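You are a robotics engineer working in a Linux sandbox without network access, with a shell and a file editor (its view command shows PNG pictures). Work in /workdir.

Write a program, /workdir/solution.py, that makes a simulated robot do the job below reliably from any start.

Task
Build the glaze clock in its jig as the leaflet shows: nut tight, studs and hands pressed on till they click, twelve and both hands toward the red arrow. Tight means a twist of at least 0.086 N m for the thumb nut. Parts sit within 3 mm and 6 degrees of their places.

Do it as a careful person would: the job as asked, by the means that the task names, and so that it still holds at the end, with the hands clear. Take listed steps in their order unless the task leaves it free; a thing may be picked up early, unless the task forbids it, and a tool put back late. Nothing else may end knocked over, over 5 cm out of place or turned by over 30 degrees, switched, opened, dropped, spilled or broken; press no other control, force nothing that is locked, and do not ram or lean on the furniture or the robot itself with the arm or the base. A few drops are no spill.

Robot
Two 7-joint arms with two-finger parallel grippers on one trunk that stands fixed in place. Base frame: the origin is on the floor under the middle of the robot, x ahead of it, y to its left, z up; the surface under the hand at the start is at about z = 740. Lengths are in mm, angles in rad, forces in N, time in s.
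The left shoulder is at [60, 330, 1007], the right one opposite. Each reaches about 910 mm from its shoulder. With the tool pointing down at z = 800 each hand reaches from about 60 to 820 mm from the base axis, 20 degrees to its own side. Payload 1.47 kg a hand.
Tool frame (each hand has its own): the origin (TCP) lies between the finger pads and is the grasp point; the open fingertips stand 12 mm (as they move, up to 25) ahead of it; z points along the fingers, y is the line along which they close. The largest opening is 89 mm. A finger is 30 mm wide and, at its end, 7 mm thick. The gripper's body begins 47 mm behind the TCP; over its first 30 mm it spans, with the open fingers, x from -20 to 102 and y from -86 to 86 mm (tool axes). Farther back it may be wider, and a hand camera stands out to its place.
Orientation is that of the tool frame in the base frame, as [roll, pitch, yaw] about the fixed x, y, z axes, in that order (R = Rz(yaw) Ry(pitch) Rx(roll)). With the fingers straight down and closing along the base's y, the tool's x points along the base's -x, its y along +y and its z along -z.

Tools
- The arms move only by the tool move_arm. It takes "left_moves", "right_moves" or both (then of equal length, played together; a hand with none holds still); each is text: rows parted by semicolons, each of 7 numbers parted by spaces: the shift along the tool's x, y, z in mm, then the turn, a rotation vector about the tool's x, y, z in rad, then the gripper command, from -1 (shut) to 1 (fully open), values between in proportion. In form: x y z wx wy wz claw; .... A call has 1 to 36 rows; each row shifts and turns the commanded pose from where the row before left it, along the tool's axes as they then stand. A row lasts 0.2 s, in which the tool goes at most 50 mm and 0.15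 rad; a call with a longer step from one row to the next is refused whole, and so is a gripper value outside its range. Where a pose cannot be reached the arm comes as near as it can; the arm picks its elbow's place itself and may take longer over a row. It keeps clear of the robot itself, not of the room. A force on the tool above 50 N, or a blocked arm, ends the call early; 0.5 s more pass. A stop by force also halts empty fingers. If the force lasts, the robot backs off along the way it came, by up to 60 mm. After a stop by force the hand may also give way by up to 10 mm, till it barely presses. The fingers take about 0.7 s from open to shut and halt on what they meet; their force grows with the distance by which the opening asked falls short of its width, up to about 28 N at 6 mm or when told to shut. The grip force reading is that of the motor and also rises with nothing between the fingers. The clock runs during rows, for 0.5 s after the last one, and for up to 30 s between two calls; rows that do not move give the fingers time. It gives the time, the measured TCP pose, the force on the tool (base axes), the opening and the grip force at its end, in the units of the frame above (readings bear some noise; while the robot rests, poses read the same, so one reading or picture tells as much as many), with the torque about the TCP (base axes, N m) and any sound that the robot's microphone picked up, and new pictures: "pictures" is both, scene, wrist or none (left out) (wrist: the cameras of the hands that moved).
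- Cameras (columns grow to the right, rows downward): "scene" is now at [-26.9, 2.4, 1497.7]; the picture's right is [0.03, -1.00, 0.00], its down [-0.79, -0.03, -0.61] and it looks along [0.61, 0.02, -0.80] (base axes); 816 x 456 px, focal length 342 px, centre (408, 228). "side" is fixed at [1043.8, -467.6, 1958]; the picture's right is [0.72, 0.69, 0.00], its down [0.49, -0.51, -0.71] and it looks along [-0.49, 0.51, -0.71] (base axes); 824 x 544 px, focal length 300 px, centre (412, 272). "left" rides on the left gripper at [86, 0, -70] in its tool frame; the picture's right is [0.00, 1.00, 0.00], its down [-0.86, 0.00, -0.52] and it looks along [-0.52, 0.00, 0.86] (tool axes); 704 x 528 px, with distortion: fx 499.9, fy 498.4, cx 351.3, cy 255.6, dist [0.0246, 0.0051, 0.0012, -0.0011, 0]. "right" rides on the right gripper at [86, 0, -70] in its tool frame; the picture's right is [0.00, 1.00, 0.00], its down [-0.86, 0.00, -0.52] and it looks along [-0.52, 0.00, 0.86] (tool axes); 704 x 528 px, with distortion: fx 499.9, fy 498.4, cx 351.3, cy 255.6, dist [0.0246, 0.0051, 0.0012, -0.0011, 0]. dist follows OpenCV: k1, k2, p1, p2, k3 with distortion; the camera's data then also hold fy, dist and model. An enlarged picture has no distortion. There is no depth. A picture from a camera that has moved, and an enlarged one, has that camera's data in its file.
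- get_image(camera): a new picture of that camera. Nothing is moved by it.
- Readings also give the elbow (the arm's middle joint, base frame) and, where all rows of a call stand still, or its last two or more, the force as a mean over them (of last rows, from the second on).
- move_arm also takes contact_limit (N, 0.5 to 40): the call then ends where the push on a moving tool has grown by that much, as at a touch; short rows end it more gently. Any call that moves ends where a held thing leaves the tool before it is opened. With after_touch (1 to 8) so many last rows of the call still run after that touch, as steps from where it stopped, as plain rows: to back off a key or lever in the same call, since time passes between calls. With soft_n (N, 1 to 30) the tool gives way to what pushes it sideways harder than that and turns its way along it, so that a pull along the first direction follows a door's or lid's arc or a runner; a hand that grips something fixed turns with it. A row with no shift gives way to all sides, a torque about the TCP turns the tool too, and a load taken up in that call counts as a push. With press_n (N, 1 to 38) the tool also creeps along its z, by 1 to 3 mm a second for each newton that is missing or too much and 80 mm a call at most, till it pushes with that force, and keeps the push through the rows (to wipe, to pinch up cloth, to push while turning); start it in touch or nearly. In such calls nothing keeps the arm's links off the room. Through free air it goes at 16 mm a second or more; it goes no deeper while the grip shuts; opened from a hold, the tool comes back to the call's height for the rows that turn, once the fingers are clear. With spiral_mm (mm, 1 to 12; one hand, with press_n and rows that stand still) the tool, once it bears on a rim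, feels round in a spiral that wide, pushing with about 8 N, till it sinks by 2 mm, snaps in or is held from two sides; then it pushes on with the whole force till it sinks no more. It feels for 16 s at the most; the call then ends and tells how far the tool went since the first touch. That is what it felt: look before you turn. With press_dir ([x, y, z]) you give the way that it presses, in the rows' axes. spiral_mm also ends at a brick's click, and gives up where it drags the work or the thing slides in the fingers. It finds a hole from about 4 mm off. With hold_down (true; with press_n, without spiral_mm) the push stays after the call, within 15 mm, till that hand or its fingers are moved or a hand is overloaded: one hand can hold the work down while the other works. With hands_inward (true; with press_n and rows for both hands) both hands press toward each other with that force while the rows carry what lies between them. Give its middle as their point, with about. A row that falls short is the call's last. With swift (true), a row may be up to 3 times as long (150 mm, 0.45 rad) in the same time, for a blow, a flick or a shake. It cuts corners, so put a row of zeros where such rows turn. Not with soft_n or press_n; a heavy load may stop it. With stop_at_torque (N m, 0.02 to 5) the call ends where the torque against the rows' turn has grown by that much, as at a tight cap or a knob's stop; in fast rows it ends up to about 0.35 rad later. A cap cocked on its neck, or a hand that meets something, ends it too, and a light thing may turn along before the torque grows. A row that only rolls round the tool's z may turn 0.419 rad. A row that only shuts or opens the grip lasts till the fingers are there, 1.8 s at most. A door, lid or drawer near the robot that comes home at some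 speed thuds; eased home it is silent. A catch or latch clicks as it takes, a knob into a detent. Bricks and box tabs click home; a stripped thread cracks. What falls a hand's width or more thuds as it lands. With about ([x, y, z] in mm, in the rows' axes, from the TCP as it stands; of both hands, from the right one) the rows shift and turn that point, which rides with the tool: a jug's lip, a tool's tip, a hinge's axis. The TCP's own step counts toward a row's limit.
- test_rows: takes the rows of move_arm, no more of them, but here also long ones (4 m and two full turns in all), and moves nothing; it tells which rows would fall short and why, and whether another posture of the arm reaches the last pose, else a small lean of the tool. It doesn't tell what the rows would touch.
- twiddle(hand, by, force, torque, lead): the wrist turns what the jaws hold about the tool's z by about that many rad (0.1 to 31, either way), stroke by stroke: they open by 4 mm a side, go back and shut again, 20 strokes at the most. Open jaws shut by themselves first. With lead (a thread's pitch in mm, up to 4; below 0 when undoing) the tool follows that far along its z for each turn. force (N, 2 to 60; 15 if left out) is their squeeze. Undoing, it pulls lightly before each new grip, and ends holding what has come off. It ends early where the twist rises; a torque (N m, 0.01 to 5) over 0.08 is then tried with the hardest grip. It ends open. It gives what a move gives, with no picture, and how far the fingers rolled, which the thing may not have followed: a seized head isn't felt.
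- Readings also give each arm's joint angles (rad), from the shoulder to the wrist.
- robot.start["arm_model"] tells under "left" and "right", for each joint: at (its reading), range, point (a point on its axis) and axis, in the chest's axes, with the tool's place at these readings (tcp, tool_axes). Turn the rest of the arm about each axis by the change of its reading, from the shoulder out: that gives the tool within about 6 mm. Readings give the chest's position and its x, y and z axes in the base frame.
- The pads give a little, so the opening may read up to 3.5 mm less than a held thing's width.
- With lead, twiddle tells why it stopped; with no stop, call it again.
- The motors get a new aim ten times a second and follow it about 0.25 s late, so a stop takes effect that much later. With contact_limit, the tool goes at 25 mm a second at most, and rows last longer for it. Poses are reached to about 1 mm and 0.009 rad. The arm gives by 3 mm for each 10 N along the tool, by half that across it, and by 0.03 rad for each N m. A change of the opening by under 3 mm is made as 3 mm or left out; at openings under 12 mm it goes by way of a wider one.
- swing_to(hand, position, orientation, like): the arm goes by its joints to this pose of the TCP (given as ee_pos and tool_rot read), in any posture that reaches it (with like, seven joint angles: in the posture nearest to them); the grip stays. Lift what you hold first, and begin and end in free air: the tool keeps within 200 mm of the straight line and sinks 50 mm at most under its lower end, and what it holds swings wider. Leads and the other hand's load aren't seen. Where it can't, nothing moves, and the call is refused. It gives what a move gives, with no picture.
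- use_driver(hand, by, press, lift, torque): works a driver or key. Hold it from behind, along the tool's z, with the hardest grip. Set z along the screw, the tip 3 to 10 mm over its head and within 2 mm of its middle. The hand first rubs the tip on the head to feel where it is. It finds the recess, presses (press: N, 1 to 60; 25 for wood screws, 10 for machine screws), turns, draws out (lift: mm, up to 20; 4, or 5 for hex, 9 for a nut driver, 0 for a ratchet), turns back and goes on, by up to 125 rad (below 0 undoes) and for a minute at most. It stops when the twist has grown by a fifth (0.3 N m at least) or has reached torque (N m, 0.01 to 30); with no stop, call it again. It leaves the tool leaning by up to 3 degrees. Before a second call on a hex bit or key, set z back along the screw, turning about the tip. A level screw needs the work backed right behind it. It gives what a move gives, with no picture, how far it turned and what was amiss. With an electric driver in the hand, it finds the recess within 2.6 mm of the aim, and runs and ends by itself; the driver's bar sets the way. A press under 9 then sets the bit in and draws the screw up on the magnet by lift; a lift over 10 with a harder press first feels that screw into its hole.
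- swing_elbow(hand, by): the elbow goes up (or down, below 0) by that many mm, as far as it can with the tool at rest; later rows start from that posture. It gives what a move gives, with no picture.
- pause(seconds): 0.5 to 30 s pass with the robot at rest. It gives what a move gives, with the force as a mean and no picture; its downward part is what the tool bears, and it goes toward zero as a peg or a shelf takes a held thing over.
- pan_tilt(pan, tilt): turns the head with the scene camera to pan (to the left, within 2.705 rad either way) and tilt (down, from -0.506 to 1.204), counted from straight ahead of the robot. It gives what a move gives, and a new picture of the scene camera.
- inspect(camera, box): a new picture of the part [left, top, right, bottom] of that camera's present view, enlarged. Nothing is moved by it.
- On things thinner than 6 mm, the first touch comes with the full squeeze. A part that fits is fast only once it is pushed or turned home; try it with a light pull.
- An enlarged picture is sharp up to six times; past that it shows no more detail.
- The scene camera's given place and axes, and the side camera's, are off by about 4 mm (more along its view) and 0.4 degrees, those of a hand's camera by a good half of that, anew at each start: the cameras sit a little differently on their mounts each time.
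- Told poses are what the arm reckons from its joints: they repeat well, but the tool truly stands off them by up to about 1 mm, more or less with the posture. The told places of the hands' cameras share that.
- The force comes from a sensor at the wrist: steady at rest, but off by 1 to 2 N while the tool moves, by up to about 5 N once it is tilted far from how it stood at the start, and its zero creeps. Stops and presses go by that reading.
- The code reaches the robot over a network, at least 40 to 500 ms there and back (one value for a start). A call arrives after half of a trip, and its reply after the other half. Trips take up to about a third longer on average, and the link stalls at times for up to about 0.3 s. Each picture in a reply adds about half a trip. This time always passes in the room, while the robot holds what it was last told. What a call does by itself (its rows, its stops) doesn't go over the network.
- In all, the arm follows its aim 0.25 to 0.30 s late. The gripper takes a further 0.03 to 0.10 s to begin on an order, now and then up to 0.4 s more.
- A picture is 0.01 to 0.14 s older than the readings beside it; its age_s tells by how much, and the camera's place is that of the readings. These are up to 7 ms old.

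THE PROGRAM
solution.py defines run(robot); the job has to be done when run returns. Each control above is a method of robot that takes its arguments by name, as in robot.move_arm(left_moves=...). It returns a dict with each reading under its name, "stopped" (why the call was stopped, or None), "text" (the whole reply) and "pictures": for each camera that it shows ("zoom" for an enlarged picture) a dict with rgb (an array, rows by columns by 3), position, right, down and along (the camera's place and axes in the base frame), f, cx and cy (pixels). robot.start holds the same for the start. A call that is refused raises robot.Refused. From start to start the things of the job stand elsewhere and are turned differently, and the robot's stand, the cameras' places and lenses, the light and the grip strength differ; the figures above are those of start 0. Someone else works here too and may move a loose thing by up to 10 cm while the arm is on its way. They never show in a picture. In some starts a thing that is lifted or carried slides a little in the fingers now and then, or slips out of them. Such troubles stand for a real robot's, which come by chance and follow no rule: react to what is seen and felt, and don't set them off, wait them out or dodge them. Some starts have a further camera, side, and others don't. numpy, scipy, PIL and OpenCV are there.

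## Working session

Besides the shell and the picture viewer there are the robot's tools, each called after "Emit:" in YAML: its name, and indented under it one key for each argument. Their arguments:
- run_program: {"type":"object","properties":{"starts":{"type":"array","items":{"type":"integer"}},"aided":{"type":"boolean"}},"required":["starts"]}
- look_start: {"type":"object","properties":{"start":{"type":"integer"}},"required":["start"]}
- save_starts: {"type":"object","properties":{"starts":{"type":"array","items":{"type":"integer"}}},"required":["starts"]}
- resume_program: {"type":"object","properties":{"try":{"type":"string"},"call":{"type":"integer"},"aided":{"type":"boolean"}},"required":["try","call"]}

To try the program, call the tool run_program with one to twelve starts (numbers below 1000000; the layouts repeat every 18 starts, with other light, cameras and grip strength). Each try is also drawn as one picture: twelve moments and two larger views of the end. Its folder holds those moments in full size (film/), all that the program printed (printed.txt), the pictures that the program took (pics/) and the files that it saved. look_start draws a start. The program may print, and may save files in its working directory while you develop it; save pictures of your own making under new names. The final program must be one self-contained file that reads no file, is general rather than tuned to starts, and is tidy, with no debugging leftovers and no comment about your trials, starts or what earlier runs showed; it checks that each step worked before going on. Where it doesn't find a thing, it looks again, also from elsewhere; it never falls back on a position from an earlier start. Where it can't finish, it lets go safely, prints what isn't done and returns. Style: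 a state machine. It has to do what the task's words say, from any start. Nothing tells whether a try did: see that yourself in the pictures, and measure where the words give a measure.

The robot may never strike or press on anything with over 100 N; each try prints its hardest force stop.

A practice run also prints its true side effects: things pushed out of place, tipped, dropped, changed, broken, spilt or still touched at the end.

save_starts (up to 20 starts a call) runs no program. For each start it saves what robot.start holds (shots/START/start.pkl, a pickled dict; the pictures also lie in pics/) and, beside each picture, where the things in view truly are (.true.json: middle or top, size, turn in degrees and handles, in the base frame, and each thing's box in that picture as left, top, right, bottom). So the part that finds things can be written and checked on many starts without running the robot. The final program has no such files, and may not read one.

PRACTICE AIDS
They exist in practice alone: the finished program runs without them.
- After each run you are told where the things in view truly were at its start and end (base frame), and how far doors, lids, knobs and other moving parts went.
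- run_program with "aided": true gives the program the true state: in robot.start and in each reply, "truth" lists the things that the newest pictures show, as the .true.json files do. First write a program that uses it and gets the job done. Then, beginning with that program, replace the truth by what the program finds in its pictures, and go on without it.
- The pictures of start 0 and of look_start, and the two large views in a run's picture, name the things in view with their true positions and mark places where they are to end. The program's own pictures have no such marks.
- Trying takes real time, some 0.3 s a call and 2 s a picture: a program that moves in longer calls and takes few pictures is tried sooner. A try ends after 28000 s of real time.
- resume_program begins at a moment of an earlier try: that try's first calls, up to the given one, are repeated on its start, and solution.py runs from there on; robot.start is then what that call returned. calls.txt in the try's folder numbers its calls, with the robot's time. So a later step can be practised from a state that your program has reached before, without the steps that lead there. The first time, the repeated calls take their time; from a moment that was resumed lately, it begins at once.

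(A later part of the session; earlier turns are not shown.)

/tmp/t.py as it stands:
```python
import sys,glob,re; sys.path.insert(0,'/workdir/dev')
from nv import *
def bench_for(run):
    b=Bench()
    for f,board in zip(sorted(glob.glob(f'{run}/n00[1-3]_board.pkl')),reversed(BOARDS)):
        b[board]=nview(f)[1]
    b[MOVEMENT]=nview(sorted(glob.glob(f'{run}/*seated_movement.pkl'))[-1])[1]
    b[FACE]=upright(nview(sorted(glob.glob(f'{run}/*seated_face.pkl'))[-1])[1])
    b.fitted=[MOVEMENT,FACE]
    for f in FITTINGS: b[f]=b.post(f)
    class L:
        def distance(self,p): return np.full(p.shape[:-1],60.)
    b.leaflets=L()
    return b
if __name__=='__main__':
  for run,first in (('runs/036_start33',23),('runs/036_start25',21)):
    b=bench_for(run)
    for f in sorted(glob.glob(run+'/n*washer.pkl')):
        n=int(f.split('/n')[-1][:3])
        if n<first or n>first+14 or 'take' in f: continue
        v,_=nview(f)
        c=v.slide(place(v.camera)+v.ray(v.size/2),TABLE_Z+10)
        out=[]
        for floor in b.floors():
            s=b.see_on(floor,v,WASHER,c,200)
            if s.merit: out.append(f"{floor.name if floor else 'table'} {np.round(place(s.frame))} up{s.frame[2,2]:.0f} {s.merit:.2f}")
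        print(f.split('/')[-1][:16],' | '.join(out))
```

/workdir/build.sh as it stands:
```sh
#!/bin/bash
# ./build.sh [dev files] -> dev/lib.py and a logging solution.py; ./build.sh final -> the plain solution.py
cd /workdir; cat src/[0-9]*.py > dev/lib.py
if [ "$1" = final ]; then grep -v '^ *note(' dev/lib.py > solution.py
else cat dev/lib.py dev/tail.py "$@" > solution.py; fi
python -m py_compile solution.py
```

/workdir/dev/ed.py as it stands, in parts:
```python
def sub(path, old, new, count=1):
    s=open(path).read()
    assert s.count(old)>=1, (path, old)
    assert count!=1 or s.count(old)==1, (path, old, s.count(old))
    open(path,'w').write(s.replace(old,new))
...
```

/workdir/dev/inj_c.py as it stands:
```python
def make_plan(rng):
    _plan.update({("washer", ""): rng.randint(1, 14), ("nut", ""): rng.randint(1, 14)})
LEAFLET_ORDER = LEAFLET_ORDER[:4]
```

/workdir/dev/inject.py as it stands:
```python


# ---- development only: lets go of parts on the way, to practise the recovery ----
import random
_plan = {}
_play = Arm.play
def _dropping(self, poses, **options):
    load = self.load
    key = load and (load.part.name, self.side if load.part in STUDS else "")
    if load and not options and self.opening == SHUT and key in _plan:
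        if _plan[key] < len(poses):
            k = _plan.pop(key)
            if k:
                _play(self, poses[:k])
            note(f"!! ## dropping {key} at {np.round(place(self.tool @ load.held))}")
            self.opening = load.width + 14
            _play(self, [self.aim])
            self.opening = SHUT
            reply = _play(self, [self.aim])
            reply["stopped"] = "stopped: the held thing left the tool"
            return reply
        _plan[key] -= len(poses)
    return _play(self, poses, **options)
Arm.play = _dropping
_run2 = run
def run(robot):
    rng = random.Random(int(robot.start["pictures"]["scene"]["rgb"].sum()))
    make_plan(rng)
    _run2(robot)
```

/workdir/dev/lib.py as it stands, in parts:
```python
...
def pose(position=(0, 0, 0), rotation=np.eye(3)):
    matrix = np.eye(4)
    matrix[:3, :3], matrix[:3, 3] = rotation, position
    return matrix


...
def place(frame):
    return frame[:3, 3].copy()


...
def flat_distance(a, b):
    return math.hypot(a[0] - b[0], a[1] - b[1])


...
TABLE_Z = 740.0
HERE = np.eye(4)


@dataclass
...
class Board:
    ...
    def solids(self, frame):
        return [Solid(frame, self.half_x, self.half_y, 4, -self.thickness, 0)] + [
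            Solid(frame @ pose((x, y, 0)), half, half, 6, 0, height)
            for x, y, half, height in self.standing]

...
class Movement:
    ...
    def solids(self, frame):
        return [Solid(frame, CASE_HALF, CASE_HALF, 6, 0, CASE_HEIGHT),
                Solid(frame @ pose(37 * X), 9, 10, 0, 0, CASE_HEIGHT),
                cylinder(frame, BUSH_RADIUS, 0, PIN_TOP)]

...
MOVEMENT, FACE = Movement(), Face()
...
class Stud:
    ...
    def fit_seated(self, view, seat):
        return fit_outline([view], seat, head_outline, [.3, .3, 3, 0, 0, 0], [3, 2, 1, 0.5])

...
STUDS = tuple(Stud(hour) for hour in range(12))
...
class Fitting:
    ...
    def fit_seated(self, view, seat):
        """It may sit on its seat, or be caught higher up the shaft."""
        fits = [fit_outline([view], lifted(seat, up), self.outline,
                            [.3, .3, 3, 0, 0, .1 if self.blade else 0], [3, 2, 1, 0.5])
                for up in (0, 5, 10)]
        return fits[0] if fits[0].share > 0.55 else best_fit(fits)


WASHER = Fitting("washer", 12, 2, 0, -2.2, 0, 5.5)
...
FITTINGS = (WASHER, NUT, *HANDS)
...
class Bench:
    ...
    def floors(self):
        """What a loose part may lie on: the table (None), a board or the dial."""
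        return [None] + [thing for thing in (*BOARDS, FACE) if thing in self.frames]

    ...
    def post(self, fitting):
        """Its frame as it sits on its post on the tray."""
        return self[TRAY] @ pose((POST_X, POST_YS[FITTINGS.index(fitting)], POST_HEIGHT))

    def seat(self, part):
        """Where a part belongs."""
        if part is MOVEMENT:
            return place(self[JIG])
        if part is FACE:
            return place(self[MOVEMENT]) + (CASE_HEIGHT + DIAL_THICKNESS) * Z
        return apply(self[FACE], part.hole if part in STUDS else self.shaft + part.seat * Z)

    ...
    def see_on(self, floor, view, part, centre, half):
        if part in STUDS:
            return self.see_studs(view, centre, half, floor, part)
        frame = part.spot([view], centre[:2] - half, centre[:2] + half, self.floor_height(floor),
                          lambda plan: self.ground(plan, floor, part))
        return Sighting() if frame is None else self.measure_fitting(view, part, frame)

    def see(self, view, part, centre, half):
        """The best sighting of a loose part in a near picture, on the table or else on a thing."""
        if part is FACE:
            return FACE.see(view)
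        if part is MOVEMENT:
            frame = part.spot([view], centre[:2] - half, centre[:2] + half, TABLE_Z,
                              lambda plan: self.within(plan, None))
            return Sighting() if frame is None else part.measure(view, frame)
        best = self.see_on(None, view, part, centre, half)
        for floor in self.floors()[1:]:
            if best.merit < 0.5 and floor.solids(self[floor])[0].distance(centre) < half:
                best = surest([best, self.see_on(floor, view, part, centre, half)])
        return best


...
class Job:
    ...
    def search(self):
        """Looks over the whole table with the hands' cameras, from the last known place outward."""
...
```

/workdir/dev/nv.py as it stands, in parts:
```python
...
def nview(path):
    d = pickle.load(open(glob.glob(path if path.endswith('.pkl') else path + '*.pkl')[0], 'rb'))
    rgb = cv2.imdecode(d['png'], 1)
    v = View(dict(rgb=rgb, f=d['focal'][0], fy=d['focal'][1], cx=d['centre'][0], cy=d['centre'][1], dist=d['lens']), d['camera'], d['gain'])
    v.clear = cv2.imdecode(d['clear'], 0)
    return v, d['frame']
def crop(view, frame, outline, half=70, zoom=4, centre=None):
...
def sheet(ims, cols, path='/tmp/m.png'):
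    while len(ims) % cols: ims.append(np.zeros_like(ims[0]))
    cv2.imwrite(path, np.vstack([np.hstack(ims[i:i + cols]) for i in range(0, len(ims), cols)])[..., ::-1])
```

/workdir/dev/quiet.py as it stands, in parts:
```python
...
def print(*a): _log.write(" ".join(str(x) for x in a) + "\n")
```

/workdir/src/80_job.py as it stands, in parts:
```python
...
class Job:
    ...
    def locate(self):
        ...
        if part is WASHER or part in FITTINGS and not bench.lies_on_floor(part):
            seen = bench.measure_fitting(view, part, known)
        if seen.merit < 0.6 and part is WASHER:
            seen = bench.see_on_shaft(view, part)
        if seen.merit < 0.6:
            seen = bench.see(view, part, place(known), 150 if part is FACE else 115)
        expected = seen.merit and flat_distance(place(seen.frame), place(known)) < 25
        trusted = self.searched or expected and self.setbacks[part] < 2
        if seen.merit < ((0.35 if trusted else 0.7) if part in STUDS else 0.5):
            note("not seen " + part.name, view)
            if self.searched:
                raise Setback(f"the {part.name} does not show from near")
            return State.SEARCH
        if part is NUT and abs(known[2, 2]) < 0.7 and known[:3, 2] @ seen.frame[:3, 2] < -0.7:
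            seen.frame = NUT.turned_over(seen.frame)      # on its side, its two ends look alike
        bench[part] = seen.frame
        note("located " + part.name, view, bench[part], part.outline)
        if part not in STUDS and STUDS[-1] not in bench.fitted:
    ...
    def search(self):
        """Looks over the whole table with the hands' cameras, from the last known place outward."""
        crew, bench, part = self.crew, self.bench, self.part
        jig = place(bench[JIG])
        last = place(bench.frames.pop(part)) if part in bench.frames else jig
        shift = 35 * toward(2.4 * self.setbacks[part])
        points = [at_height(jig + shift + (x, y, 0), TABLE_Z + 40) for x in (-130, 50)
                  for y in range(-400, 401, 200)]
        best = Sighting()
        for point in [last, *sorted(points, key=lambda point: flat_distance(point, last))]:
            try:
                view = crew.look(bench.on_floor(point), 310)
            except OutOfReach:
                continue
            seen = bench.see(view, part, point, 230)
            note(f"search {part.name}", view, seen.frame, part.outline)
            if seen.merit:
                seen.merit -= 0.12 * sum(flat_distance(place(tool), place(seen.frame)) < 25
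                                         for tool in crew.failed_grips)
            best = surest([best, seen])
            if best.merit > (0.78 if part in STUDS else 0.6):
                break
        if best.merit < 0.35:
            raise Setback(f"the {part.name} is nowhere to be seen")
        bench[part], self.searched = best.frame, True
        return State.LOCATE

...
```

```bash
cd /workdir && cat > /tmp/t2.py <<'EOF'
import sys,glob,re; sys.path.insert(0,'/tmp'); sys.path.insert(0,'/workdir/dev')
from t import *
from multiprocessing import Pool
def one(job):
    run,f=job
    try: b=bench_for(run)
    except Exception: return None
    name=f.split('_located_')[1][:-4].replace('_',' ')
    part=next(p for p in FITTINGS if p.name==name)
    v,frame=nview(f)
    if frame[2,2]>0.99 and flat_distance(place(frame),place(b.post(part)))<5: return None
    c=place(frame); out=[]
    for floor in b.floors():
        if floor and floor.solids(b[floor])[0].distance(c)>115: continue
        s=b.see_on(floor,v,part,c,115)
        if s.merit: out.append(f"{floor.name if floor else 'table'}{'*' if flat_distance(place(s.frame),c)<15 else ''} up{s.frame[2,2]:.0f} {s.merit:.2f}")
    return f"{run[5:]} {f.split('/')[-1][:4]} {name}: "+' | '.join(out)
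jobs=[(run,f) for run in sorted(glob.glob('runs/03[1456]_*')+glob.glob('runs/022_*')) for f in sorted(glob.glob(run+'/n*_located_*.pkl')) if re.search('nut|hand',f)]
with Pool(4) as p:
    for r in p.map(one,jobs):
        if r: print(r)
EOF
time python /tmp/t2.py | head -60
```

```text
031_start89 n025 nut: table* up-1 0.96 | jig up0 0.32 | rack up0 0.23 | tray up0 0.32
034_start22 n029 nut: table* up0 0.87 | jig up0 0.43 | tray up0 0.41 | face up0 0.91
034_start22 n030 nut: table* up0 1.00 | jig up0 0.48 | rack up1 0.12 | tray up0 0.34
034_start22 n031 nut: table* up0 1.00 | jig up0 0.50 | rack up0 0.24 | tray up0 0.33
034_start22 n032 nut: table* up0 1.00 | jig up0 0.48 | rack up1 0.11 | tray up0 0.40
034_start22 n033 nut: table* up0 1.00 | jig up0 0.50 | rack up0 0.24 | tray up0 0.34
034_start22 n034 nut: table* up0 1.00 | jig up0 0.48 | rack up1 0.11 | tray up0 0.34
034_start22 n035 nut: table* up0 1.00 | jig up0 0.35 | rack up1 0.11 | tray up0 0.40
034_start22 n036 nut: table* up0 1.00 | jig up0 0.30 | rack up0 0.27 | tray up0 0.36
034_start22 n037 nut: table* up0 1.00 | jig up1 0.19 | rack up1 0.15 | tray up0 0.38
034_start24 n021 nut: table* up1 0.38 | tray up1 0.96
034_start27 n025 nut: table* up1 0.39 | tray up1 0.91
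034_start27 n027 nut: table* up0 0.48 | tray up0 0.40
034_start27 n033 nut: table up1 0.37 | tray* up1 0.97
034_start27 n035 nut: table up1 0.35 | tray* up1 0.97
034_start27 n037 nut: table up1 0.41 | tray* up1 0.97
034_start28 n028 nut: jig up0 0.48 | tray* up1 0.91
034_start29 n029 nut: table* up1 0.97 | jig up0 0.33 | rack up0 0.22 | tray up0 0.26
035_start22 n037 nut: table* up1 0.97 | jig up1 0.18 | tray up0 0.41 | face up0 0.83
035_start27 n027 nut: table* up0 0.59 | tray up1 0.94
035_start27 n034 nut: table up0 0.48 | tray* up1 0.87
035_start30 n030 nut: table* up0 0.76 | jig up1 0.30 | tray up1 0.40
035_start30 n031 nut: table* up0 0.85 | jig up0 0.30 | rack up1 0.27 | tray up0 0.45
035_start30 n033 nut: table* up0 0.87 | jig up0 0.33 | rack up0 0.25 | tray up1 0.26
035_start30 n034 nut: table* up0 1.00 | jig up0 0.37 | tray up0 0.45
035_start30 n035 nut: table* up0 0.93 | jig up0 0.52 | tray up0 0.43
035_start30 n036 nut: table* up0 0.87 | jig up0 0.22 | rack up1 0.32 | tray up0 0.53
035_start30 n038 nut: table* up0 0.89 | jig up0 0.36 | tray up0 0.53
035_start30 n039 nut: table* up0 0.85 | jig up0 0.33 | rack up1 0.11 | tray up1 0.35
035_start30 n041 nut: table* up0 1.00 | jig up0 0.31 | rack up1 0.19 | tray up1 0.29
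035_start30 n042 nut: table* up0 1.00 | jig up0 0.25 | rack up0 0.27 | tray up1 0.33
035_start30 n044 nut: table* up0 1.00 | jig up1 0.31 | tray up0 0.42
035_start30 n045 nut: table* up0 0.89 | jig up1 0.27 | rack up0 0.26 | tray up0 0.35
035_start30 n047 nut: table* up0 1.00 | jig up1 0.35 | rack up0 0.24 | tray up0 0.52
035_start30 n048 nut: table* up0 1.00 | jig up1 0.23 | tray up0 0.44
035_start30 n050 nut: table* up0 1.00 | jig up1 0.36 | rack up0 0.18 | tray up0 0.27
035_start30 n051 nut: table* up1 0.96 | rack up1 0.10 | tray up1 0.42
035_start32 n021 nut: rack up0 0.26 | tray* up1 0.93
036_start26 n027 nut: table* up1 0.97 | jig up0 0.38 | face up0 0.59
036_start26 n028 nut: table* up1 0.87 | jig up0 0.37 | tray up0 0.45
036_start31 n034 nut: jig up0 0.38 | face* up1 0.97
real	0m10.947s
user	0m19.314s
sys	0m1.555s
```

```bash
cd /workdir && sed -i "s#glob.glob('runs/03\[1456\]_\*')+glob.glob('runs/022_\*')#glob.glob('runs/02[3-9]_*')+glob.glob('runs/03[02]_*')+glob.glob('runs/01[5-9]_*')+glob.glob('runs/02[01]_*')#; s#'nut|hand'#'hand'#" /tmp/t2.py && time python /tmp/t2.py | cut -c1-130 | head -50; cat dev/x_hands.py
```

```text
import random
SETBACKS_FOR_A_PART, STEPS_FOR_A_PART = 9, 60
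def _x_next(self):
    if not hasattr(self, "todo"):
        self.rng = rng = random.Random(int(self.robot.start["pictures"]["scene"]["rgb"].sum()))
        self.todo = [(h, k) for h in rng.sample(HANDS, 2) for k in ("droop", "side", "drop", "back")]
        self.kind = None
    if self.kind is None:
        if not self.todo: return State.FINISH
        self.part, self.kind = self.todo.pop(0)
        self.steps.clear(); self.setbacks.clear(); self.crew.failed_grips = []
        self.armed = True
    self.placing, self.searched = None, False
    return State.LOCATE
_take = Job.take_fitting
def _x_take(self):
    if not (self.armed and self.kind == "droop"):
        return _take(self)
    self.armed = False
    crew, part, rng = self.crew, self.part, self.rng
    frame = self.bench[part]; arm = crew.nearest_first(place(frame))[0]
    s, p = rng.uniform(0.5, 0.85), rng.choice((0, rng.uniform(-0.8, 0.8)))
    p *= s > 0.7
    note(f"!! ## droop {part.name} {s:.2f} spin {p:.2f}")
    good = fingers_at(place(frame) + 1.5 * Z, yaw_of(frame), 13)
    hub = apply(frame, (part.height / 2 + 1) * Z)
    R = pointing_down(yaw_of(frame) + p, s)
    tool = pose(hub - R @ (0, 0, tip_ahead(13) - 3), R)
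    crew.travel(arm, lifted(tool, 40), 22); arm.feel_to(tool); arm.grip(SHUT)
    arm.move(lifted(tool, 40)); self.bench.frames.pop(part)
    arm.move(lifted(good, 90))
    arm.load = Load(part, inverse(good) @ frame, frame, 13)
    self.placing = Placing(arm, frame)
    return State.SET_ON
def _x_set_on(self):
    crew, part, arm, rng = self.crew, self.part, self.placing.arm, self.rng
    seat = flat_pose(place(self.bench[JIG]) + 42 * Z, yaw_of(self.placing.seat) if self.armed is None else yaw_of(self.bench[JIG]))
    crew.show_load(arm, seat, 20)
    if not self.armed:
        note(f"!! ## OK {part.name} after {self.kind}; steps {self.steps[part]}")
        crew.lay_aside(arm, self.placer); self.kind = None
        return State.NEXT_PART
    self.armed = False
    spot = crew.free_spots(place(arm.load.source), arm)[rng.randrange(20)]
    tool = fingers_at(at_height(spot, TABLE_Z + rng.uniform(30, 70)), arm.facing(spot) + rng.uniform(-1, 1), 13)
    if self.kind == "side":
        tool = fingers_at(at_height(spot, TABLE_Z + 35), arm.facing(spot) + rng.uniform(-1, 1), 13) @ pose(25 * Z) @ pose((0, 0, 0), turn(rng.choice((-1, 1)) * 0.85 * X)) @ pose(-25 * Z)
    if self.kind == "back":
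        tool = fingers_at(at_height(spot, TABLE_Z + 70), arm.facing(spot) + rng.uniform(-1, 1), 13, 1.2)
    if not arm.reaches(tool):
        tool = fingers_at(at_height(spot, TABLE_Z + 70), arm.facing(spot), 13, 0.6)
    crew.travel(arm, tool)
    note(f"!! ## {self.kind} {part.name} at {np.round(spot)}")
    arm.grip(60); arm.grip(SHUT)
    raise Setback("dropped on purpose")
Job.next_part, Job.take_fitting, Job.set_on = _x_next, _x_take, _x_set_on
real	0m3.589s
user	0m4.902s
sys	0m1.722s
```

```bash
cd /workdir && cat > /tmp/e.py <<'EOF'
import sys; sys.path.insert(0,'dev')
from ed import *
sub(B,'''        best = self.see_on(None, view, part, centre, half)
        for floor in self.floors()[1:]:
            if best.merit < 0.5 and floor''','''        best, enough = self.see_on(None, view, part, centre, half), 0.5 if part in STUDS else SURE
        for floor in self.floors()[1:]:
            if best.merit < enough and floor''')
sub(P,'''HERE = np.eye(4)
''','''HERE = np.eye(4)
SURE = 0.78           # the merit of a small part's sighting that ends a search for it
''')
sub(J,'if best.merit > (0.78 if part in STUDS else 0.6):','if best.merit > (0.6 if part in (MOVEMENT, FACE) else SURE):')
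sub(J,'''        if seen.merit < ((0.35 if trusted else 0.7) if part in STUDS else 0.5):
''','''        least = 0.35 if part in STUDS else 0.5
        if seen.merit < (least if trusted or part in (MOVEMENT, FACE) else 0.7):
''')
EOF
python /tmp/e.py && ./build.sh dev/inject.py dev/inj_c.py && python dev/lint.py && grep -n "def locate" -A34 src/80_job.py | sed -n 9,24p
```

```text
blank runs []
2786 lines
171-        view = crew.look(place(known), distance, [self.picker, self.placer] if by_picker else None,
172-                         side=(0, 0, 1.3, -1.3)[self.setbacks[part] % 4] * (part in STUDS))
173-        seen = Sighting()
174-        if part is WASHER or part in FITTINGS and not bench.lies_on_floor(part):
175-            seen = bench.measure_fitting(view, part, known)
176-        if seen.merit < 0.6 and part is WASHER:
177-            seen = bench.see_on_shaft(view, part)
178-        if seen.merit < 0.6:
179-            seen = bench.see(view, part, place(known), 150 if part is FACE else 115)
180-        expected = seen.merit and flat_distance(place(seen.frame), place(known)) < 25
181-        trusted = self.searched or expected and self.setbacks[part] < 2
182-        least = 0.35 if part in STUDS else 0.5
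183-        if seen.merit < (least if trusted or part in (MOVEMENT, FACE) else 0.7):
184-            note("not seen " + part.name, view)
185-            if self.searched:
186-                raise Setback(f"the {part.name} does not show from near")
```

Emit:
run_program:
  starts: [25,33,23,28,29,34]

```text
start 25: the program ran to its end; ended at 836 s after 492 calls; force stops 0; side effects: none; picture: runs/037_start25/film.png
truly, at the start (base frame, mm): clock movement middle [419.0, 205.0, 765.0], turned -30.0 degrees; clock face middle [569.0, 314.0, 750.0], turned -2.0 degrees; brass washer middle [398.0, -156.0, 759.0], turned -90.0 degrees; thumb nut middle [398.0, -202.0, 762.0], turned -90.0 degrees; hour stud middle [366.0, 9.0, 748.0], turned 10.0 degrees; hour stud middle [592.0, -35.0, 750.0], turned 97.0 degrees; hour stud middle [353.0, -320.0, 748.0], turned 20.0 degrees; hour stud middle [462.0, -55.0, 748.0], turned -137.0 degrees; hour stud middle [383.0, 119.0, 748.0], turned 171.0 degrees; hour stud middle [348.0, -93.0, 748.0], turned -71.0 degrees; hour stud middle [646.0, -364.0, 748.0], turned -36.0 degrees; hour stud middle [649.0, -59.0, 748.0], turned -6.0 degrees; hour stud middle [311.0, 143.0, 748.0], turned 97.0 degrees; hour stud middle [349.0, -216.0, 748.0], turned 41.0 degrees; hour stud middle [421.0, -35.0, 749.0], turned -115.0 degrees; hour stud middle [410.0, -120.0, 748.0], turned 140.0 degrees
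truly, at the end (base frame, mm): clock movement middle [525.0, 49.0, 777.0], turned -90.0 degrees; clock face middle [516.0, 49.0, 778.0], turned -94.0 degrees; brass washer middle [516.0, 49.0, 783.0], turned -140.0 degrees; thumb nut middle [398.0, -202.0, 762.0], turned -90.0 degrees; hour stud middle [366.0, 9.0, 748.0], turned 10.0 degrees; hour stud middle [458.0, 193.0, 748.0], turned -132.0 degrees; hour stud middle [353.0, -320.0, 748.0], turned 20.0 degrees; hour stud middle [462.0, -86.0, 748.0], turned -137.0 degrees; hour stud middle [383.0, 119.0, 748.0], turned 171.0 degrees; hour stud middle [348.0, -93.0, 748.0], turned -71.0 degrees; hour stud middle [646.0, -364.0, 748.0], turned -36.0 degrees; hour stud middle [649.0, -59.0, 748.0], turned -6.0 degrees; hour stud middle [311.0, 143.0, 748.0], turned 97.0 degrees; hour stud middle [349.0, -216.0, 748.0], turned 41.0 degrees; hour stud middle [393.0, 193.0, 748.0], turned -143.0 degrees; hour stud middle [410.0, -120.0, 748.0], turned 140.0 degrees
Not fitted: washer, nut; the washer is no longer where it was.

start 33: the program ran to its end; ended at 765 s after 426 calls; force stops 0; side effects: none; picture: runs/037_start33/film.png
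truly, at the start (base frame, mm): clock movement middle [509.0, 153.0, 765.0], turned 96.0 degrees; clock face middle [572.0, 396.0, 750.0], turned -174.0 degrees; brass washer middle [512.0, -114.0, 759.0], turned -85.0 degrees; thumb nut middle [517.0, -160.0, 762.0], turned -85.0 degrees; hour stud middle [756.0, -282.0, 748.0], turned 128.0 degrees; hour stud middle [489.0, 62.0, 748.0], turned -100.0 degrees; hour stud middle [444.0, -79.0, 748.0], turned 9.0 degrees; hour stud middle [533.0, -310.0, 748.0], turned 43.0 degrees; hour stud middle [447.0, -269.0, 748.0], turned -173.0 degrees; hour stud middle [409.0, -184.0, 748.0], turned 131.0 degrees; hour stud middle [642.0, -397.0, 748.0], turned -26.0 degrees; hour stud middle [605.0, -35.0, 748.0], turned -54.0 degrees; hour stud middle [639.0, 142.0, 748.0], turned -133.0 degrees; hour stud middle [652.0, -70.0, 748.0], turned -115.0 degrees; hour stud middle [763.0, -194.0, 748.0], turned -97.0 degrees; hour stud middle [718.0, -79.0, 748.0], turned 151.0 degrees
truly, at the end (base frame, mm): clock movement middle [624.0, 50.0, 777.0], turned -90.0 degrees; clock face middle [616.0, 50.0, 778.0], turned -87.0 degrees; brass washer middle [583.0, 0.0, 775.0], turned -111.0 degrees; thumb nut middle [517.0, -160.0, 762.0], turned -85.0 degrees; hour stud middle [756.0, -282.0, 748.0], turned 128.0 degrees; hour stud middle [454.0, 69.0, 748.0], turned -104.0 degrees; hour stud middle [444.0, -79.0, 748.0], turned 9.0 degrees; hour stud middle [533.0, -310.0, 748.0], turned 43.0 degrees; hour stud middle [447.0, -269.0, 748.0], turned -173.0 degrees; hour stud middle [409.0, -184.0, 748.0], turned 131.0 degrees; hour stud middle [642.0, -397.0, 748.0], turned -26.0 degrees; hour stud middle [447.0, -12.0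, 748.0], turned -70.0 degrees; hour stud middle [475.0, 184.0, 748.0], turned -128.0 degrees; hour stud middle [587.0, -352.0, 748.0], turned -180.0 degrees; hour stud middle [763.0, -194.0, 748.0], turned -97.0 degrees; hour stud middle [718.0, -79.0, 748.0], turned 151.0 degrees
Not fitted: washer, nut; the fingers missed the washer.

start 23: the program ran to its end; ended at 517 s after 314 calls; force stops 0; side effects: none; picture: runs/037_start23/film.png
truly, at the start (base frame, mm): clock movement middle [450.0, -47.0, 765.0], turned -120.0 degrees; clock face middle [613.0, 150.0, 750.0], turned -175.0 degrees; brass washer middle [525.0, -226.0, 759.0], turned -90.0 degrees; thumb nut middle [525.0, -272.0, 762.0], turned -90.0 degrees; hour stud middle [622.0, -454.0, 748.0], turned -109.0 degrees; hour stud middle [606.0, -281.0, 748.0], turned 82.0 degrees; hour stud middle [447.0, -99.0, 748.0], turned 64.0 degrees; hour stud middle [459.0, -319.0, 748.0], turned -26.0 degrees; hour stud middle [737.0, -66.0, 748.0], turned 175.0 degrees; hour stud middle [551.0, -418.0, 748.0], turned 97.0 degrees; hour stud middle [614.0, -149.0, 748.0], turned 154.0 degrees; hour stud middle [467.0, -204.0, 748.0], turned 31.0 degrees; hour stud middle [437.0, 40.0, 748.0], turned 162.0 degrees; hour stud middle [450.0, -232.0, 748.0], turned 99.0 degrees; hour stud middle [725.0, -178.0, 748.0], turned -158.0 degrees; hour stud middle [454.0, -263.0, 748.0], turned -23.0 degrees
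truly, at the end (base frame, mm): clock movement middle [624.0, -50.0, 777.0], turned -90.0 degrees; clock face middle [615.0, -49.0, 778.0], turned -90.0 degrees; brass washer middle [521.0, -167.0, 752.0], turned 91.0 degrees; thumb nut middle [525.0, -272.0, 762.0], turned -90.0 degrees; hour stud middle [622.0, -454.0, 748.0], turned -109.0 degrees; hour stud middle [606.0, -281.0, 748.0], turned 82.0 degrees; hour stud middle [447.0, -99.0, 748.0], turned 64.0 degrees; hour stud middle [459.0, -319.0, 748.0], turned -26.0 degrees; hour stud middle [477.0, 90.0, 748.0], turned 176.0 degrees; hour stud middle [551.0, -418.0, 748.0], turned 97.0 degrees; hour stud middle [452.0, -26.0, 748.0], turned 135.0 degrees; hour stud middle [467.0, -204.0, 748.0], turned 31.0 degrees; hour stud middle [437.0, 40.0, 748.0], turned 162.0 degrees; hour stud middle [450.0, -232.0, 748.0], turned 99.0 degrees; hour stud middle [725.0, -178.0, 748.0], turned -158.0 degrees; hour stud middle [454.0, -263.0, 748.0], turned -23.0 degrees
Not fitted: washer, nut; the fingers missed the washer.

start 28: the program ran to its end; ended at 538 s after 228 calls; force stops 0; side effects: none; picture: runs/037_start28/film.png
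truly, at the start (base frame, mm): clock movement middle [397.0, 52.0, 765.0], turned 63.0 degrees; clock face middle [538.0, 371.0, 750.0], turned 33.0 degrees; brass washer middle [420.0, -118.0, 759.0], turned -87.0 degrees; thumb nut middle [422.0, -164.0, 762.0], turned -87.0 degrees; hour stud middle [651.0, 137.0, 750.0], turned -119.0 degrees; hour stud middle [687.0, 35.0, 748.0], turned -20.0 degrees; hour stud middle [719.0, -153.0, 748.0], turned 86.0 degrees; hour stud middle [696.0, -28.0, 748.0], turned -36.0 degrees; hour stud middle [430.0, 165.0, 748.0], turned 148.0 degrees; hour stud middle [700.0, 22.0, 748.0], turned 153.0 degrees; hour stud middle [705.0, -119.0, 748.0], turned 16.0 degrees; hour stud middle [533.0, -76.0, 748.0], turned -4.0 degrees; hour stud middle [512.0, 152.0, 748.0], turned -31.0 degrees; hour stud middle [507.0, -345.0, 748.0], turned -61.0 degrees; hour stud middle [571.0, -340.0, 748.0], turned -155.0 degrees; hour stud middle [476.0, -315.0, 748.0], turned -95.0 degrees
truly, at the end (base frame, mm): clock movement middle [574.0, 50.0, 777.0], turned -88.0 degrees; clock face middle [564.0, 50.0, 778.0], turned -91.0 degrees; brass washer middle [565.0, 50.0, 775.0], turned -97.0 degrees; thumb nut middle [565.0, 50.0, 780.0], turned -102.0 degrees; hour stud middle [400.0, 222.0, 751.0], turned 98.0 degrees; hour stud middle [403.0, 41.0, 748.0], turned 60.0 degrees; hour stud middle [719.0, -153.0, 748.0], turned 86.0 degrees; hour stud middle [696.0, -28.0, 748.0], turned -36.0 degrees; hour stud middle [430.0, 165.0, 748.0], turned 148.0 degrees; hour stud middle [395.0, -26.0, 748.0], turned 82.0 degrees; hour stud middle [705.0, -119.0, 748.0], turned 16.0 degrees; hour stud middle [533.0, -76.0, 748.0], turned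 -4.0 degrees; hour stud middle [397.0, 115.0, 748.0], turned 28.0 degrees; hour stud middle [507.0, -345.0, 748.0], turned -61.0 degrees; hour stud middle [571.0, -340.0, 748.0], turned -155.0 degrees; hour stud middle [476.0, -315.0, 748.0], turned -95.0 degrees
The clock is built.

start 29: the program ran to its end; ended at 579 s after 253 calls; force stops 0; side effects: none; picture: runs/037_start29/film.png
truly, at the start (base frame, mm): clock movement middle [339.0, 83.0, 765.0], turned 180.0 degrees; clock face middle [467.0, 293.0, 750.0], turned 97.0 degrees; brass washer middle [425.0, -126.0, 759.0], turned -90.0 degrees; thumb nut middle [425.0, -172.0, 762.0], turned -90.0 degrees; hour stud middle [493.0, -34.0, 750.0], turned -116.0 degrees; hour stud middle [532.0, -396.0, 748.0], turned -94.0 degrees; hour stud middle [373.0, -72.0, 748.0], turned 19.0 degrees; hour stud middle [323.0, -175.0, 748.0], turned -64.0 degrees; hour stud middle [384.0, -31.0, 748.0], turned -26.0 degrees; hour stud middle [563.0, -71.0, 748.0], turned -31.0 degrees; hour stud middle [634.0, -363.0, 748.0], turned -28.0 degrees; hour stud middle [435.0, -36.0, 750.0], turned 68.0 degrees; hour stud middle [480.0, -376.0, 748.0], turned 166.0 degrees; hour stud middle [393.0, 89.0, 748.0], turned 171.0 degrees; hour stud middle [497.0, -332.0, 748.0], turned 150.0 degrees; hour stud middle [399.0, -310.0, 748.0], turned -167.0 degrees
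truly, at the end (base frame, mm): clock movement middle [524.0, 50.0, 777.0], turned -89.0 degrees; clock face middle [515.0, 51.0, 778.0], turned -91.0 degrees; brass washer middle [515.0, 50.0, 775.0], turned -119.0 degrees; thumb nut middle [515.0, 50.0, 780.0], turned -156.0 degrees; hour stud middle [352.0, 26.0, 748.0], turned -171.0 degrees; hour stud middle [532.0, -396.0, 748.0], turned -94.0 degrees; hour stud middle [373.0, -72.0, 748.0], turned 19.0 degrees; hour stud middle [323.0, -175.0, 748.0], turned -64.0 degrees; hour stud middle [384.0, -31.0, 748.0], turned -26.0 degrees; hour stud middle [354.0, 152.0, 748.0], turned -104.0 degrees; hour stud middle [634.0, -363.0, 748.0], turned -28.0 degrees; hour stud middle [361.0, -127.0, 750.0], turned 129.0 degrees; hour stud middle [480.0, -376.0, 748.0], turned 166.0 degrees; hour stud middle [347.0, 87.0, 748.0], turned -128.0 degrees; hour stud middle [497.0, -332.0, 748.0], turned 150.0 degrees; hour stud middle [399.0, -310.0, 748.0], turned -167.0 degrees
The clock is built.

start 34: the program ran to its end; ended at 723 s after 310 calls; force stops 0; side effects: none; picture: runs/037_start34/film.png
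truly, at the start (base frame, mm): clock movement middle [407.0, 18.0, 765.0], turned -102.0 degrees; clock face middle [469.0, 234.0, 750.0], turned 14.0 degrees; brass washer middle [472.0, -178.0, 759.0], turned -92.0 degrees; thumb nut middle [471.0, -224.0, 762.0], turned -92.0 degrees; hour stud middle [674.0, -382.0, 748.0], turned -43.0 degrees; hour stud middle [420.0, -74.0, 748.0], turned 8.0 degrees; hour stud middle [418.0, -97.0, 748.0], turned 142.0 degrees; hour stud middle [579.0, -413.0, 748.0], turned -118.0 degrees; hour stud middle [421.0, -365.0, 748.0], turned 8.0 degrees; hour stud middle [591.0, -84.0, 750.0], turned -96.0 degrees; hour stud middle [615.0, -85.0, 748.0], turned 101.0 degrees; hour stud middle [525.0, -138.0, 748.0], turned -111.0 degrees; hour stud middle [549.0, -104.0, 748.0], turned -142.0 degrees; hour stud middle [361.0, -251.0, 748.0], turned -69.0 degrees; hour stud middle [662.0, -130.0, 750.0], turned -167.0 degrees; hour hand middle [482.0, -270.0, 762.0], turned -92.0 degrees
truly, at the end (base frame, mm): clock movement middle [574.0, 0.0, 777.0], turned -88.0 degrees; clock face middle [566.0, -1.0, 778.0], turned -88.0 degrees; brass washer middle [565.0, 0.0, 775.0], turned -101.0 degrees; thumb nut middle [565.0, 0.0, 780.0], turned -9.0 degrees; hour stud middle [674.0, -382.0, 748.0], turned -43.0 degrees; hour stud middle [420.0, -74.0, 748.0], turned 8.0 degrees; hour stud middle [418.0, -97.0, 748.0], turned 142.0 degrees; hour stud middle [579.0, -413.0, 748.0], turned -118.0 degrees; hour stud middle [421.0, -365.0, 748.0], turned 8.0 degrees; hour stud middle [397.0, 2.0, 748.0], turned -33.0 degrees; hour stud middle [405.0, 86.0, 748.0], turned 70.0 degrees; hour stud middle [370.0, -61.0, 748.0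], turned 147.0 degrees; hour stud middle [525.0, -138.0, 748.0], turned -111.0 degrees; hour stud middle [404.0, -162.0, 748.0], turned -142.0 degrees; hour stud middle [361.0, -251.0, 748.0], turned -69.0 degrees; hour stud middle [662.0, -130.0, 750.0], turned -167.0 degrees
The clock is built.
```

```bash
cd /workdir; for s in 25 33 23; do echo "--- $s"; grep -n "dropping\|!!\|nudge\|ends at\|grip for\|located_washer\|take_washer\|held_washer\|check_washer\|sits" runs/037_start$s/log.txt | awk '/dropping/{p=1} p' | head -34 | cut -c1-130; done
```

```text
--- 25
212:!! ## dropping ('washer', '') at [477. -20. 815.]
215:!! the right arm was stopped: the held thing left the tool
221:n020_located_washer at [491.  -14.7 774.2]
226:      grip for washer cost 0.3 -> 22.4 room -2.0 right slide 0.0 width 24.0 gap 10.0 lean 0.00 roll -1.05
231:      nudge from [491. -15. 782.] along [0.26 0.97 0.  ] axis [0. 0. 1.] top at 0.0
234:      ends at -0.2
242:n021_located_washer at [492.8  -4.7 774.2]
246:      grip for washer cost 1.2 -> 9.2 room 0.8 right slide 0.0 width 24.0 gap 10.0 lean 0.10 roll 0.35
249:n022_take_washer share 0.88/60 at [493.4  -4.  774.2]
273:n023_held_washer share 0.84/51 at [514.6  46.7 814.6]
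289:n024_check_washer share 0.73/60 at [516.   49.1 781.2]
290:      sits [-0.2  -0.13  6.06] -0.000
291:!! the washer does not sit in its place
330:!! the washer does not show from near
359:!! the washer does not show from near
386:!! the washer does not show from near
406:n058_located_washer at [607.2 -21.7 763.9]
410:      grip for washer cost 0.3 -> 36.1 room -3.9 right slide 0.0 width 24.0 gap 10.0 lean 0.00 roll 1.07
416:      nudge from [607. -21. 760.] along [1. 0. 0.] axis [-0.04  1.    0.  ] top at -3.1
419:      ends at -8.0
444:n063_located_washer at [607.4 -19.7 763.9]
448:      grip for washer cost 0.3 -> 4.3 room 2.0 left slide 0.0 width 24.0 gap 10.0 lean 0.00 roll -0.94
454:n064_take_washer share 0.18/56 at [609.  -20.4 763.9]
456:!! the washer is no longer where it was
511:n077_located_washer at [ 416.2 -118.8  751.9]
517:      grip for washer cost 0.0 -> 36.4 room -4.0 right slide 0.0 width 24.0 gap 10.0 lean 0.00 roll 0.06
525:      nudge from [ 417. -118.  748.] along [-0.5   0.87  0.  ] axis [0.83 0.56 0.  ] top at -3.1
528:      ends at -7.4
549:n082_located_washer at [598.4 -21.1 763.9]
551:      grip for washer cost 0.3 -> 8.3 room 2.0 left slide 0.0 width 24.0 gap 10.0 lean 0.00 roll -0.98
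553:n083_take_washer share 0.22/54 at [598.  -19.3 763.9]
555:!! the washer is no longer where it was
577:!! the washer does not show from near
623:n101_located_washer at [584.  -21.2 763.9]
--- 33
221:!! ## dropping ('washer', '') at [585.   0. 815.]
224:!! the right arm was stopped: the held thing left the tool
231:n023_located_washer at [589.2 -14.6 774.8]
234:      grip for washer cost 0.3 -> 13.1 room -0.3 right slide 0.0 width 24.0 gap 10.0 lean 0.00 roll -1.05
236:!! the washer is hemmed in
245:n024_located_washer at [588.4 -14.5 774.8]
248:      grip for washer cost 0.3 -> 11.8 room -0.0 right slide 0.0 width 24.0 gap 10.0 lean 0.00 roll -1.05
250:n025_take_washer share 0.83/59 at [588.4 -14.8 774.8]
262:!! the washer has left the fingers
273:n026_located_washer at [589.8 -11.7 774.8]
275:      grip for washer cost 2.6 -> 15.7 room -0.4 left slide 0.0 width 24.0 gap 10.0 lean 0.10 roll 1.74
283:      nudge from [590. -12. 783.] along [0.71 0.71 0.  ] axis [0. 0. 1.] top at -0.9
286:      ends at -0.9
294:n027_located_washer at [593.8  -7.2 774.8]
296:      grip for washer cost 1.3 -> 9.3 room 0.8 right slide 0.0 width 24.0 gap 10.0 lean 0.10 roll 0.69
301:n028_take_washer share 0.85/60 at [593.6  -6.3 774.8]
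331:!! the fingers missed the washer
337:n029_located_washer at [589.5  -5.8 774.8]
339:      grip for washer cost 4.1 -> 12.1 room 0.8 left slide 0.0 width 24.0 gap 10.0 lean 0.25 roll -1.40
346:n030_take_washer share 0.65/57 at [589.4  -7.1 774.8]
376:!! the fingers missed the washer
385:n031_located_washer at [588.6  -6.2 774.8]
389:      grip for washer cost 2.6 -> 14.5 room 0.8 left slide 0.0 width 24.0 gap 10.0 lean 0.10 roll 1.74
394:n032_take_washer share 0.88/60 at [588.9  -5.6 774.8]
424:!! the fingers missed the washer
435:n033_located_washer at [587.8  -0.8 774.8]
438:      grip for washer cost 2.3 -> 10.2 room 0.8 left slide 0.0 width 24.0 gap 10.0 lean 0.10 roll 1.39
445:n034_take_washer share 0.87/60 at [ 5.886e+02 -2.000e-01  7.748e+02]
460:!! the washer has left the fingers
471:n035_located_washer at [ 5.875e+02 -5.000e-01  7.748e+02]
473:      grip for washer cost 4.4 -> 12.4 room 0.8 left slide 0.0 width 24.0 gap 10.0 lean 0.25 roll -1.75
475:n036_take_washer share 0.79/57 at [ 5.867e+02 -7.000e-01  7.748e+02]
505:!! the fingers missed the washer
516:n037_located_washer at [587.2   0.  774.8]
--- 23
325:!! ## dropping ('washer', '') at [ 534. -208.  815.]
328:!! the right arm was stopped: the held thing left the tool
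334:n035_located_washer at [ 534.2 -149.3  740. ]
341:      grip for washer cost 0.6 -> 0.6 room 5.5 left slide 0.0 width 24.0 gap 10.0 lean 0.00 roll -0.70
344:n036_take_washer share 0.98/59 at [ 533.3 -148.7  740. ]
374:!! the fingers missed the washer
383:n037_located_washer at [ 519.6 -152.4  751.9]
388:      grip for washer cost 0.0 -> 20.0 room -1.7 right slide 0.0 width 24.0 gap 10.0 lean 0.00 roll -0.28
396:      nudge from [ 521. -152.  748.] along [-0. -1.  0.] axis [1.   0.08 0.  ] top at -0.0
399:      ends at -0.5
409:n038_located_washer at [ 520.1 -166.7  751.9]
415:      grip for washer cost 0.0 -> 0.0 room 7.0 right slide 0.0 width 24.0 gap 10.0 lean 0.00 roll -0.31
417:n039_take_washer share 0.84/55 at [ 520.6 -167.1  751.9]
423:!! the fingers missed the washer
429:n040_located_washer at [ 519.9 -166.9  751.9]
435:      grip for washer cost 0.0 -> 4.0 room 7.0 right slide 0.0 width 24.0 gap 10.0 lean 0.00 roll -0.31
437:n041_take_washer share 0.78/55 at [ 520.6 -167.1  751.9]
443:!! the fingers missed the washer
449:n042_located_washer at [ 520.  -166.9  751.9]
455:      grip for washer cost 0.0 -> 8.0 room 7.0 right slide 0.0 width 24.0 gap 10.0 lean 0.00 roll -0.31
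457:n043_take_washer share 0.82/55 at [ 520.8 -166.9  751.9]
463:!! the fingers missed the washer
469:n044_located_washer at [ 519.8 -167.   751.9]
475:      grip for washer cost 10.6 -> 10.6 room 7.0 left slide 0.0 width 24.0 gap 10.0 lean 0.00 roll -2.32
480:n045_take_washer share 1.00/52 at [ 520.4 -166.7  751.9]
486:!! the fingers missed the washer
497:n046_located_washer at [ 520.  -166.7  751.9]
503:      grip for washer cost 0.0 -> 12.0 room 7.0 right slide 0.0 width 24.0 gap 10.0 lean 0.00 roll -0.31
505:n047_take_washer share 0.93/55 at [ 520.6 -166.9  751.9]
511:!! the fingers missed the washer
517:n048_located_washer at [ 519.9 -166.9  751.9]
523:      grip for washer cost 10.6 -> 14.6 room 7.0 left slide 0.0 width 24.0 gap 10.0 lean 0.00 roll -2.32
528:n049_take_washer share 1.00/52 at [ 520.2 -166.9  751.9]
534:!! the fingers missed the washer
```

```bash
cd /workdir && sed -n 270,300p runs/037_start25/log.txt | cut -c1-170; cat > /tmp/t3.py <<'EOF'
import sys; sys.path.insert(0,'/tmp'); sys.path.insert(0,'/workdir/dev')
from t import *
run='runs/037_start25'; b=bench_for(run)
ims=[]
for n in ('n023','n024','n025','n026','n027','n028'):
    v,f=nview(f'{run}/{n}')
    fit=WASHER.fit_seated(v,pose(b.seat(WASHER)))
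    print(n,np.round(place(fit.frame),1),fit.share,fit.seen)
    ims.append(crop(v,fit.frame,WASHER.outline,half=55,zoom=3))
sheet(ims,3)
EOF
python /tmp/t3.py
```

```text
   255.1 r move5  p[520.1, 51.6, 838.0] w23.8 g4 F[0.4, -0.4, 0.1] q[0.1, -0.1, 0.8] e9 
   255.9 r move1  p[519.9, 51.5, 838.3] w23.8 g4 F[0.5, 0.1, 0.3] q[0.1, -0.1, 0.8] e10 
   256.7 r move1  p[520.4, 51.7, 841.1] w23.8 g4 F[0.2, -0.2, -0.4] q[0.1, -0.1, 0.8] e10 
n023_held_washer share 0.84/51 at [514.6  46.7 814.6]
      held change [-1.15  0.14 -0.3 ] [-0.    -0.013  0.   ]
      face shift [1.15 2.11 0.95] share 0.90/181 yaw -0.004
      shaft [-0.31 -0.05  0.  ] share 0.88/52
   258.0 r move1  p[521.4, 54.3, 832.2] w23.8 g4 F[0.0, -0.5, 0.2] q[0.1, -0.1, 0.7] e10 
   260.6 r move11 {'contact_limit': 3} p[522.0, 54.3, 809.5] w23.8 g4 F[0.0, -0.6, -0.1] q[0.1, -0.1, 0.7] e11 stopped in row 10 (right hand): the force on the tool chang
      seat miss [ 0.22 -0.29  7.72]
   261.9 r move3 {'press_n': 5} p[522.1, 54.8, 804.6] w23.8 g4 F[-0.5, -1.0, 2.9] q[0.1, -0.1, 0.7] e11 
      seat miss [0.32 0.21 2.82]
      seat miss [0.32 0.21 2.82]
   262.8 r move1  p[521.3, 54.7, 803.3] w35.9 g0 F[0.6, -0.3, 0.1] q[0.1, -0.1, 0.7] e11 
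   263.6 r move1  p[520.9, 54.2, 847.3] w35.9 g0 F[0.3, -0.3, -0.4] q[0.1, -0.1, 0.8] e11 
== CHECK_PART washer
   264.4 r move1  p[522.7, 55.5, 855.3] w49.9 g0 F[0.1, -0.1, 0.0] q[0.1, -0.1, 0.8] e10 
      face shift [-0.01 -0.59 -0.05] share 0.89/197 yaw -0.003
      shaft [-0.39 -0.09  0.  ] share 0.93/57
n024_check_washer share 0.73/60 at [516.   49.1 781.2]
      sits [-0.2  -0.13  6.06] -0.000
!! the washer does not sit in its place
== RECOVER washer
   266.1 r move1  p[522.7, 55.6, 894.3] w49.9 g0 F[0.3, -0.5, 0.2] q[0.1, -0.1, 0.9] e10 
== NEXT_PART washer
== LOCATE washer
   269.7 r move14  p[299.4, -530.5, 959.2] w49.9 g0 F[0.3, -0.3, 0.4] q[-0.5, -0.3, 1.2] e84 
   272.7 l move12  p[482.5, 68.4, 860.3] w88.9 g0 F[-0.4, -0.3, -0.5] q[0.5, -0.1, 0.3] e13 
n025_not_seen_washer
== SEARCH washer
   274.9 l move3  p[496.2, 61.1, 988.1] w88.9 g0 F[-0.8, 0.0, -0.2] q[0.5, 0.1, 0.7] e14 
n023 [515.5  47.7 782.9] 0.31666666666666665 60
n024 [515.1  48.2 778.8] 0.7166666666666667 60
n025 [515.2  48.7 779.1] 0.5396825396825397 63
n026 [515.2  48.5 778.8] 0.5873015873015873 63
n027 [515.4  48.2 782.4] 0.6612903225806451 62
n028 [515.2  47.9 775.8] 0.3387096774193548 62
```

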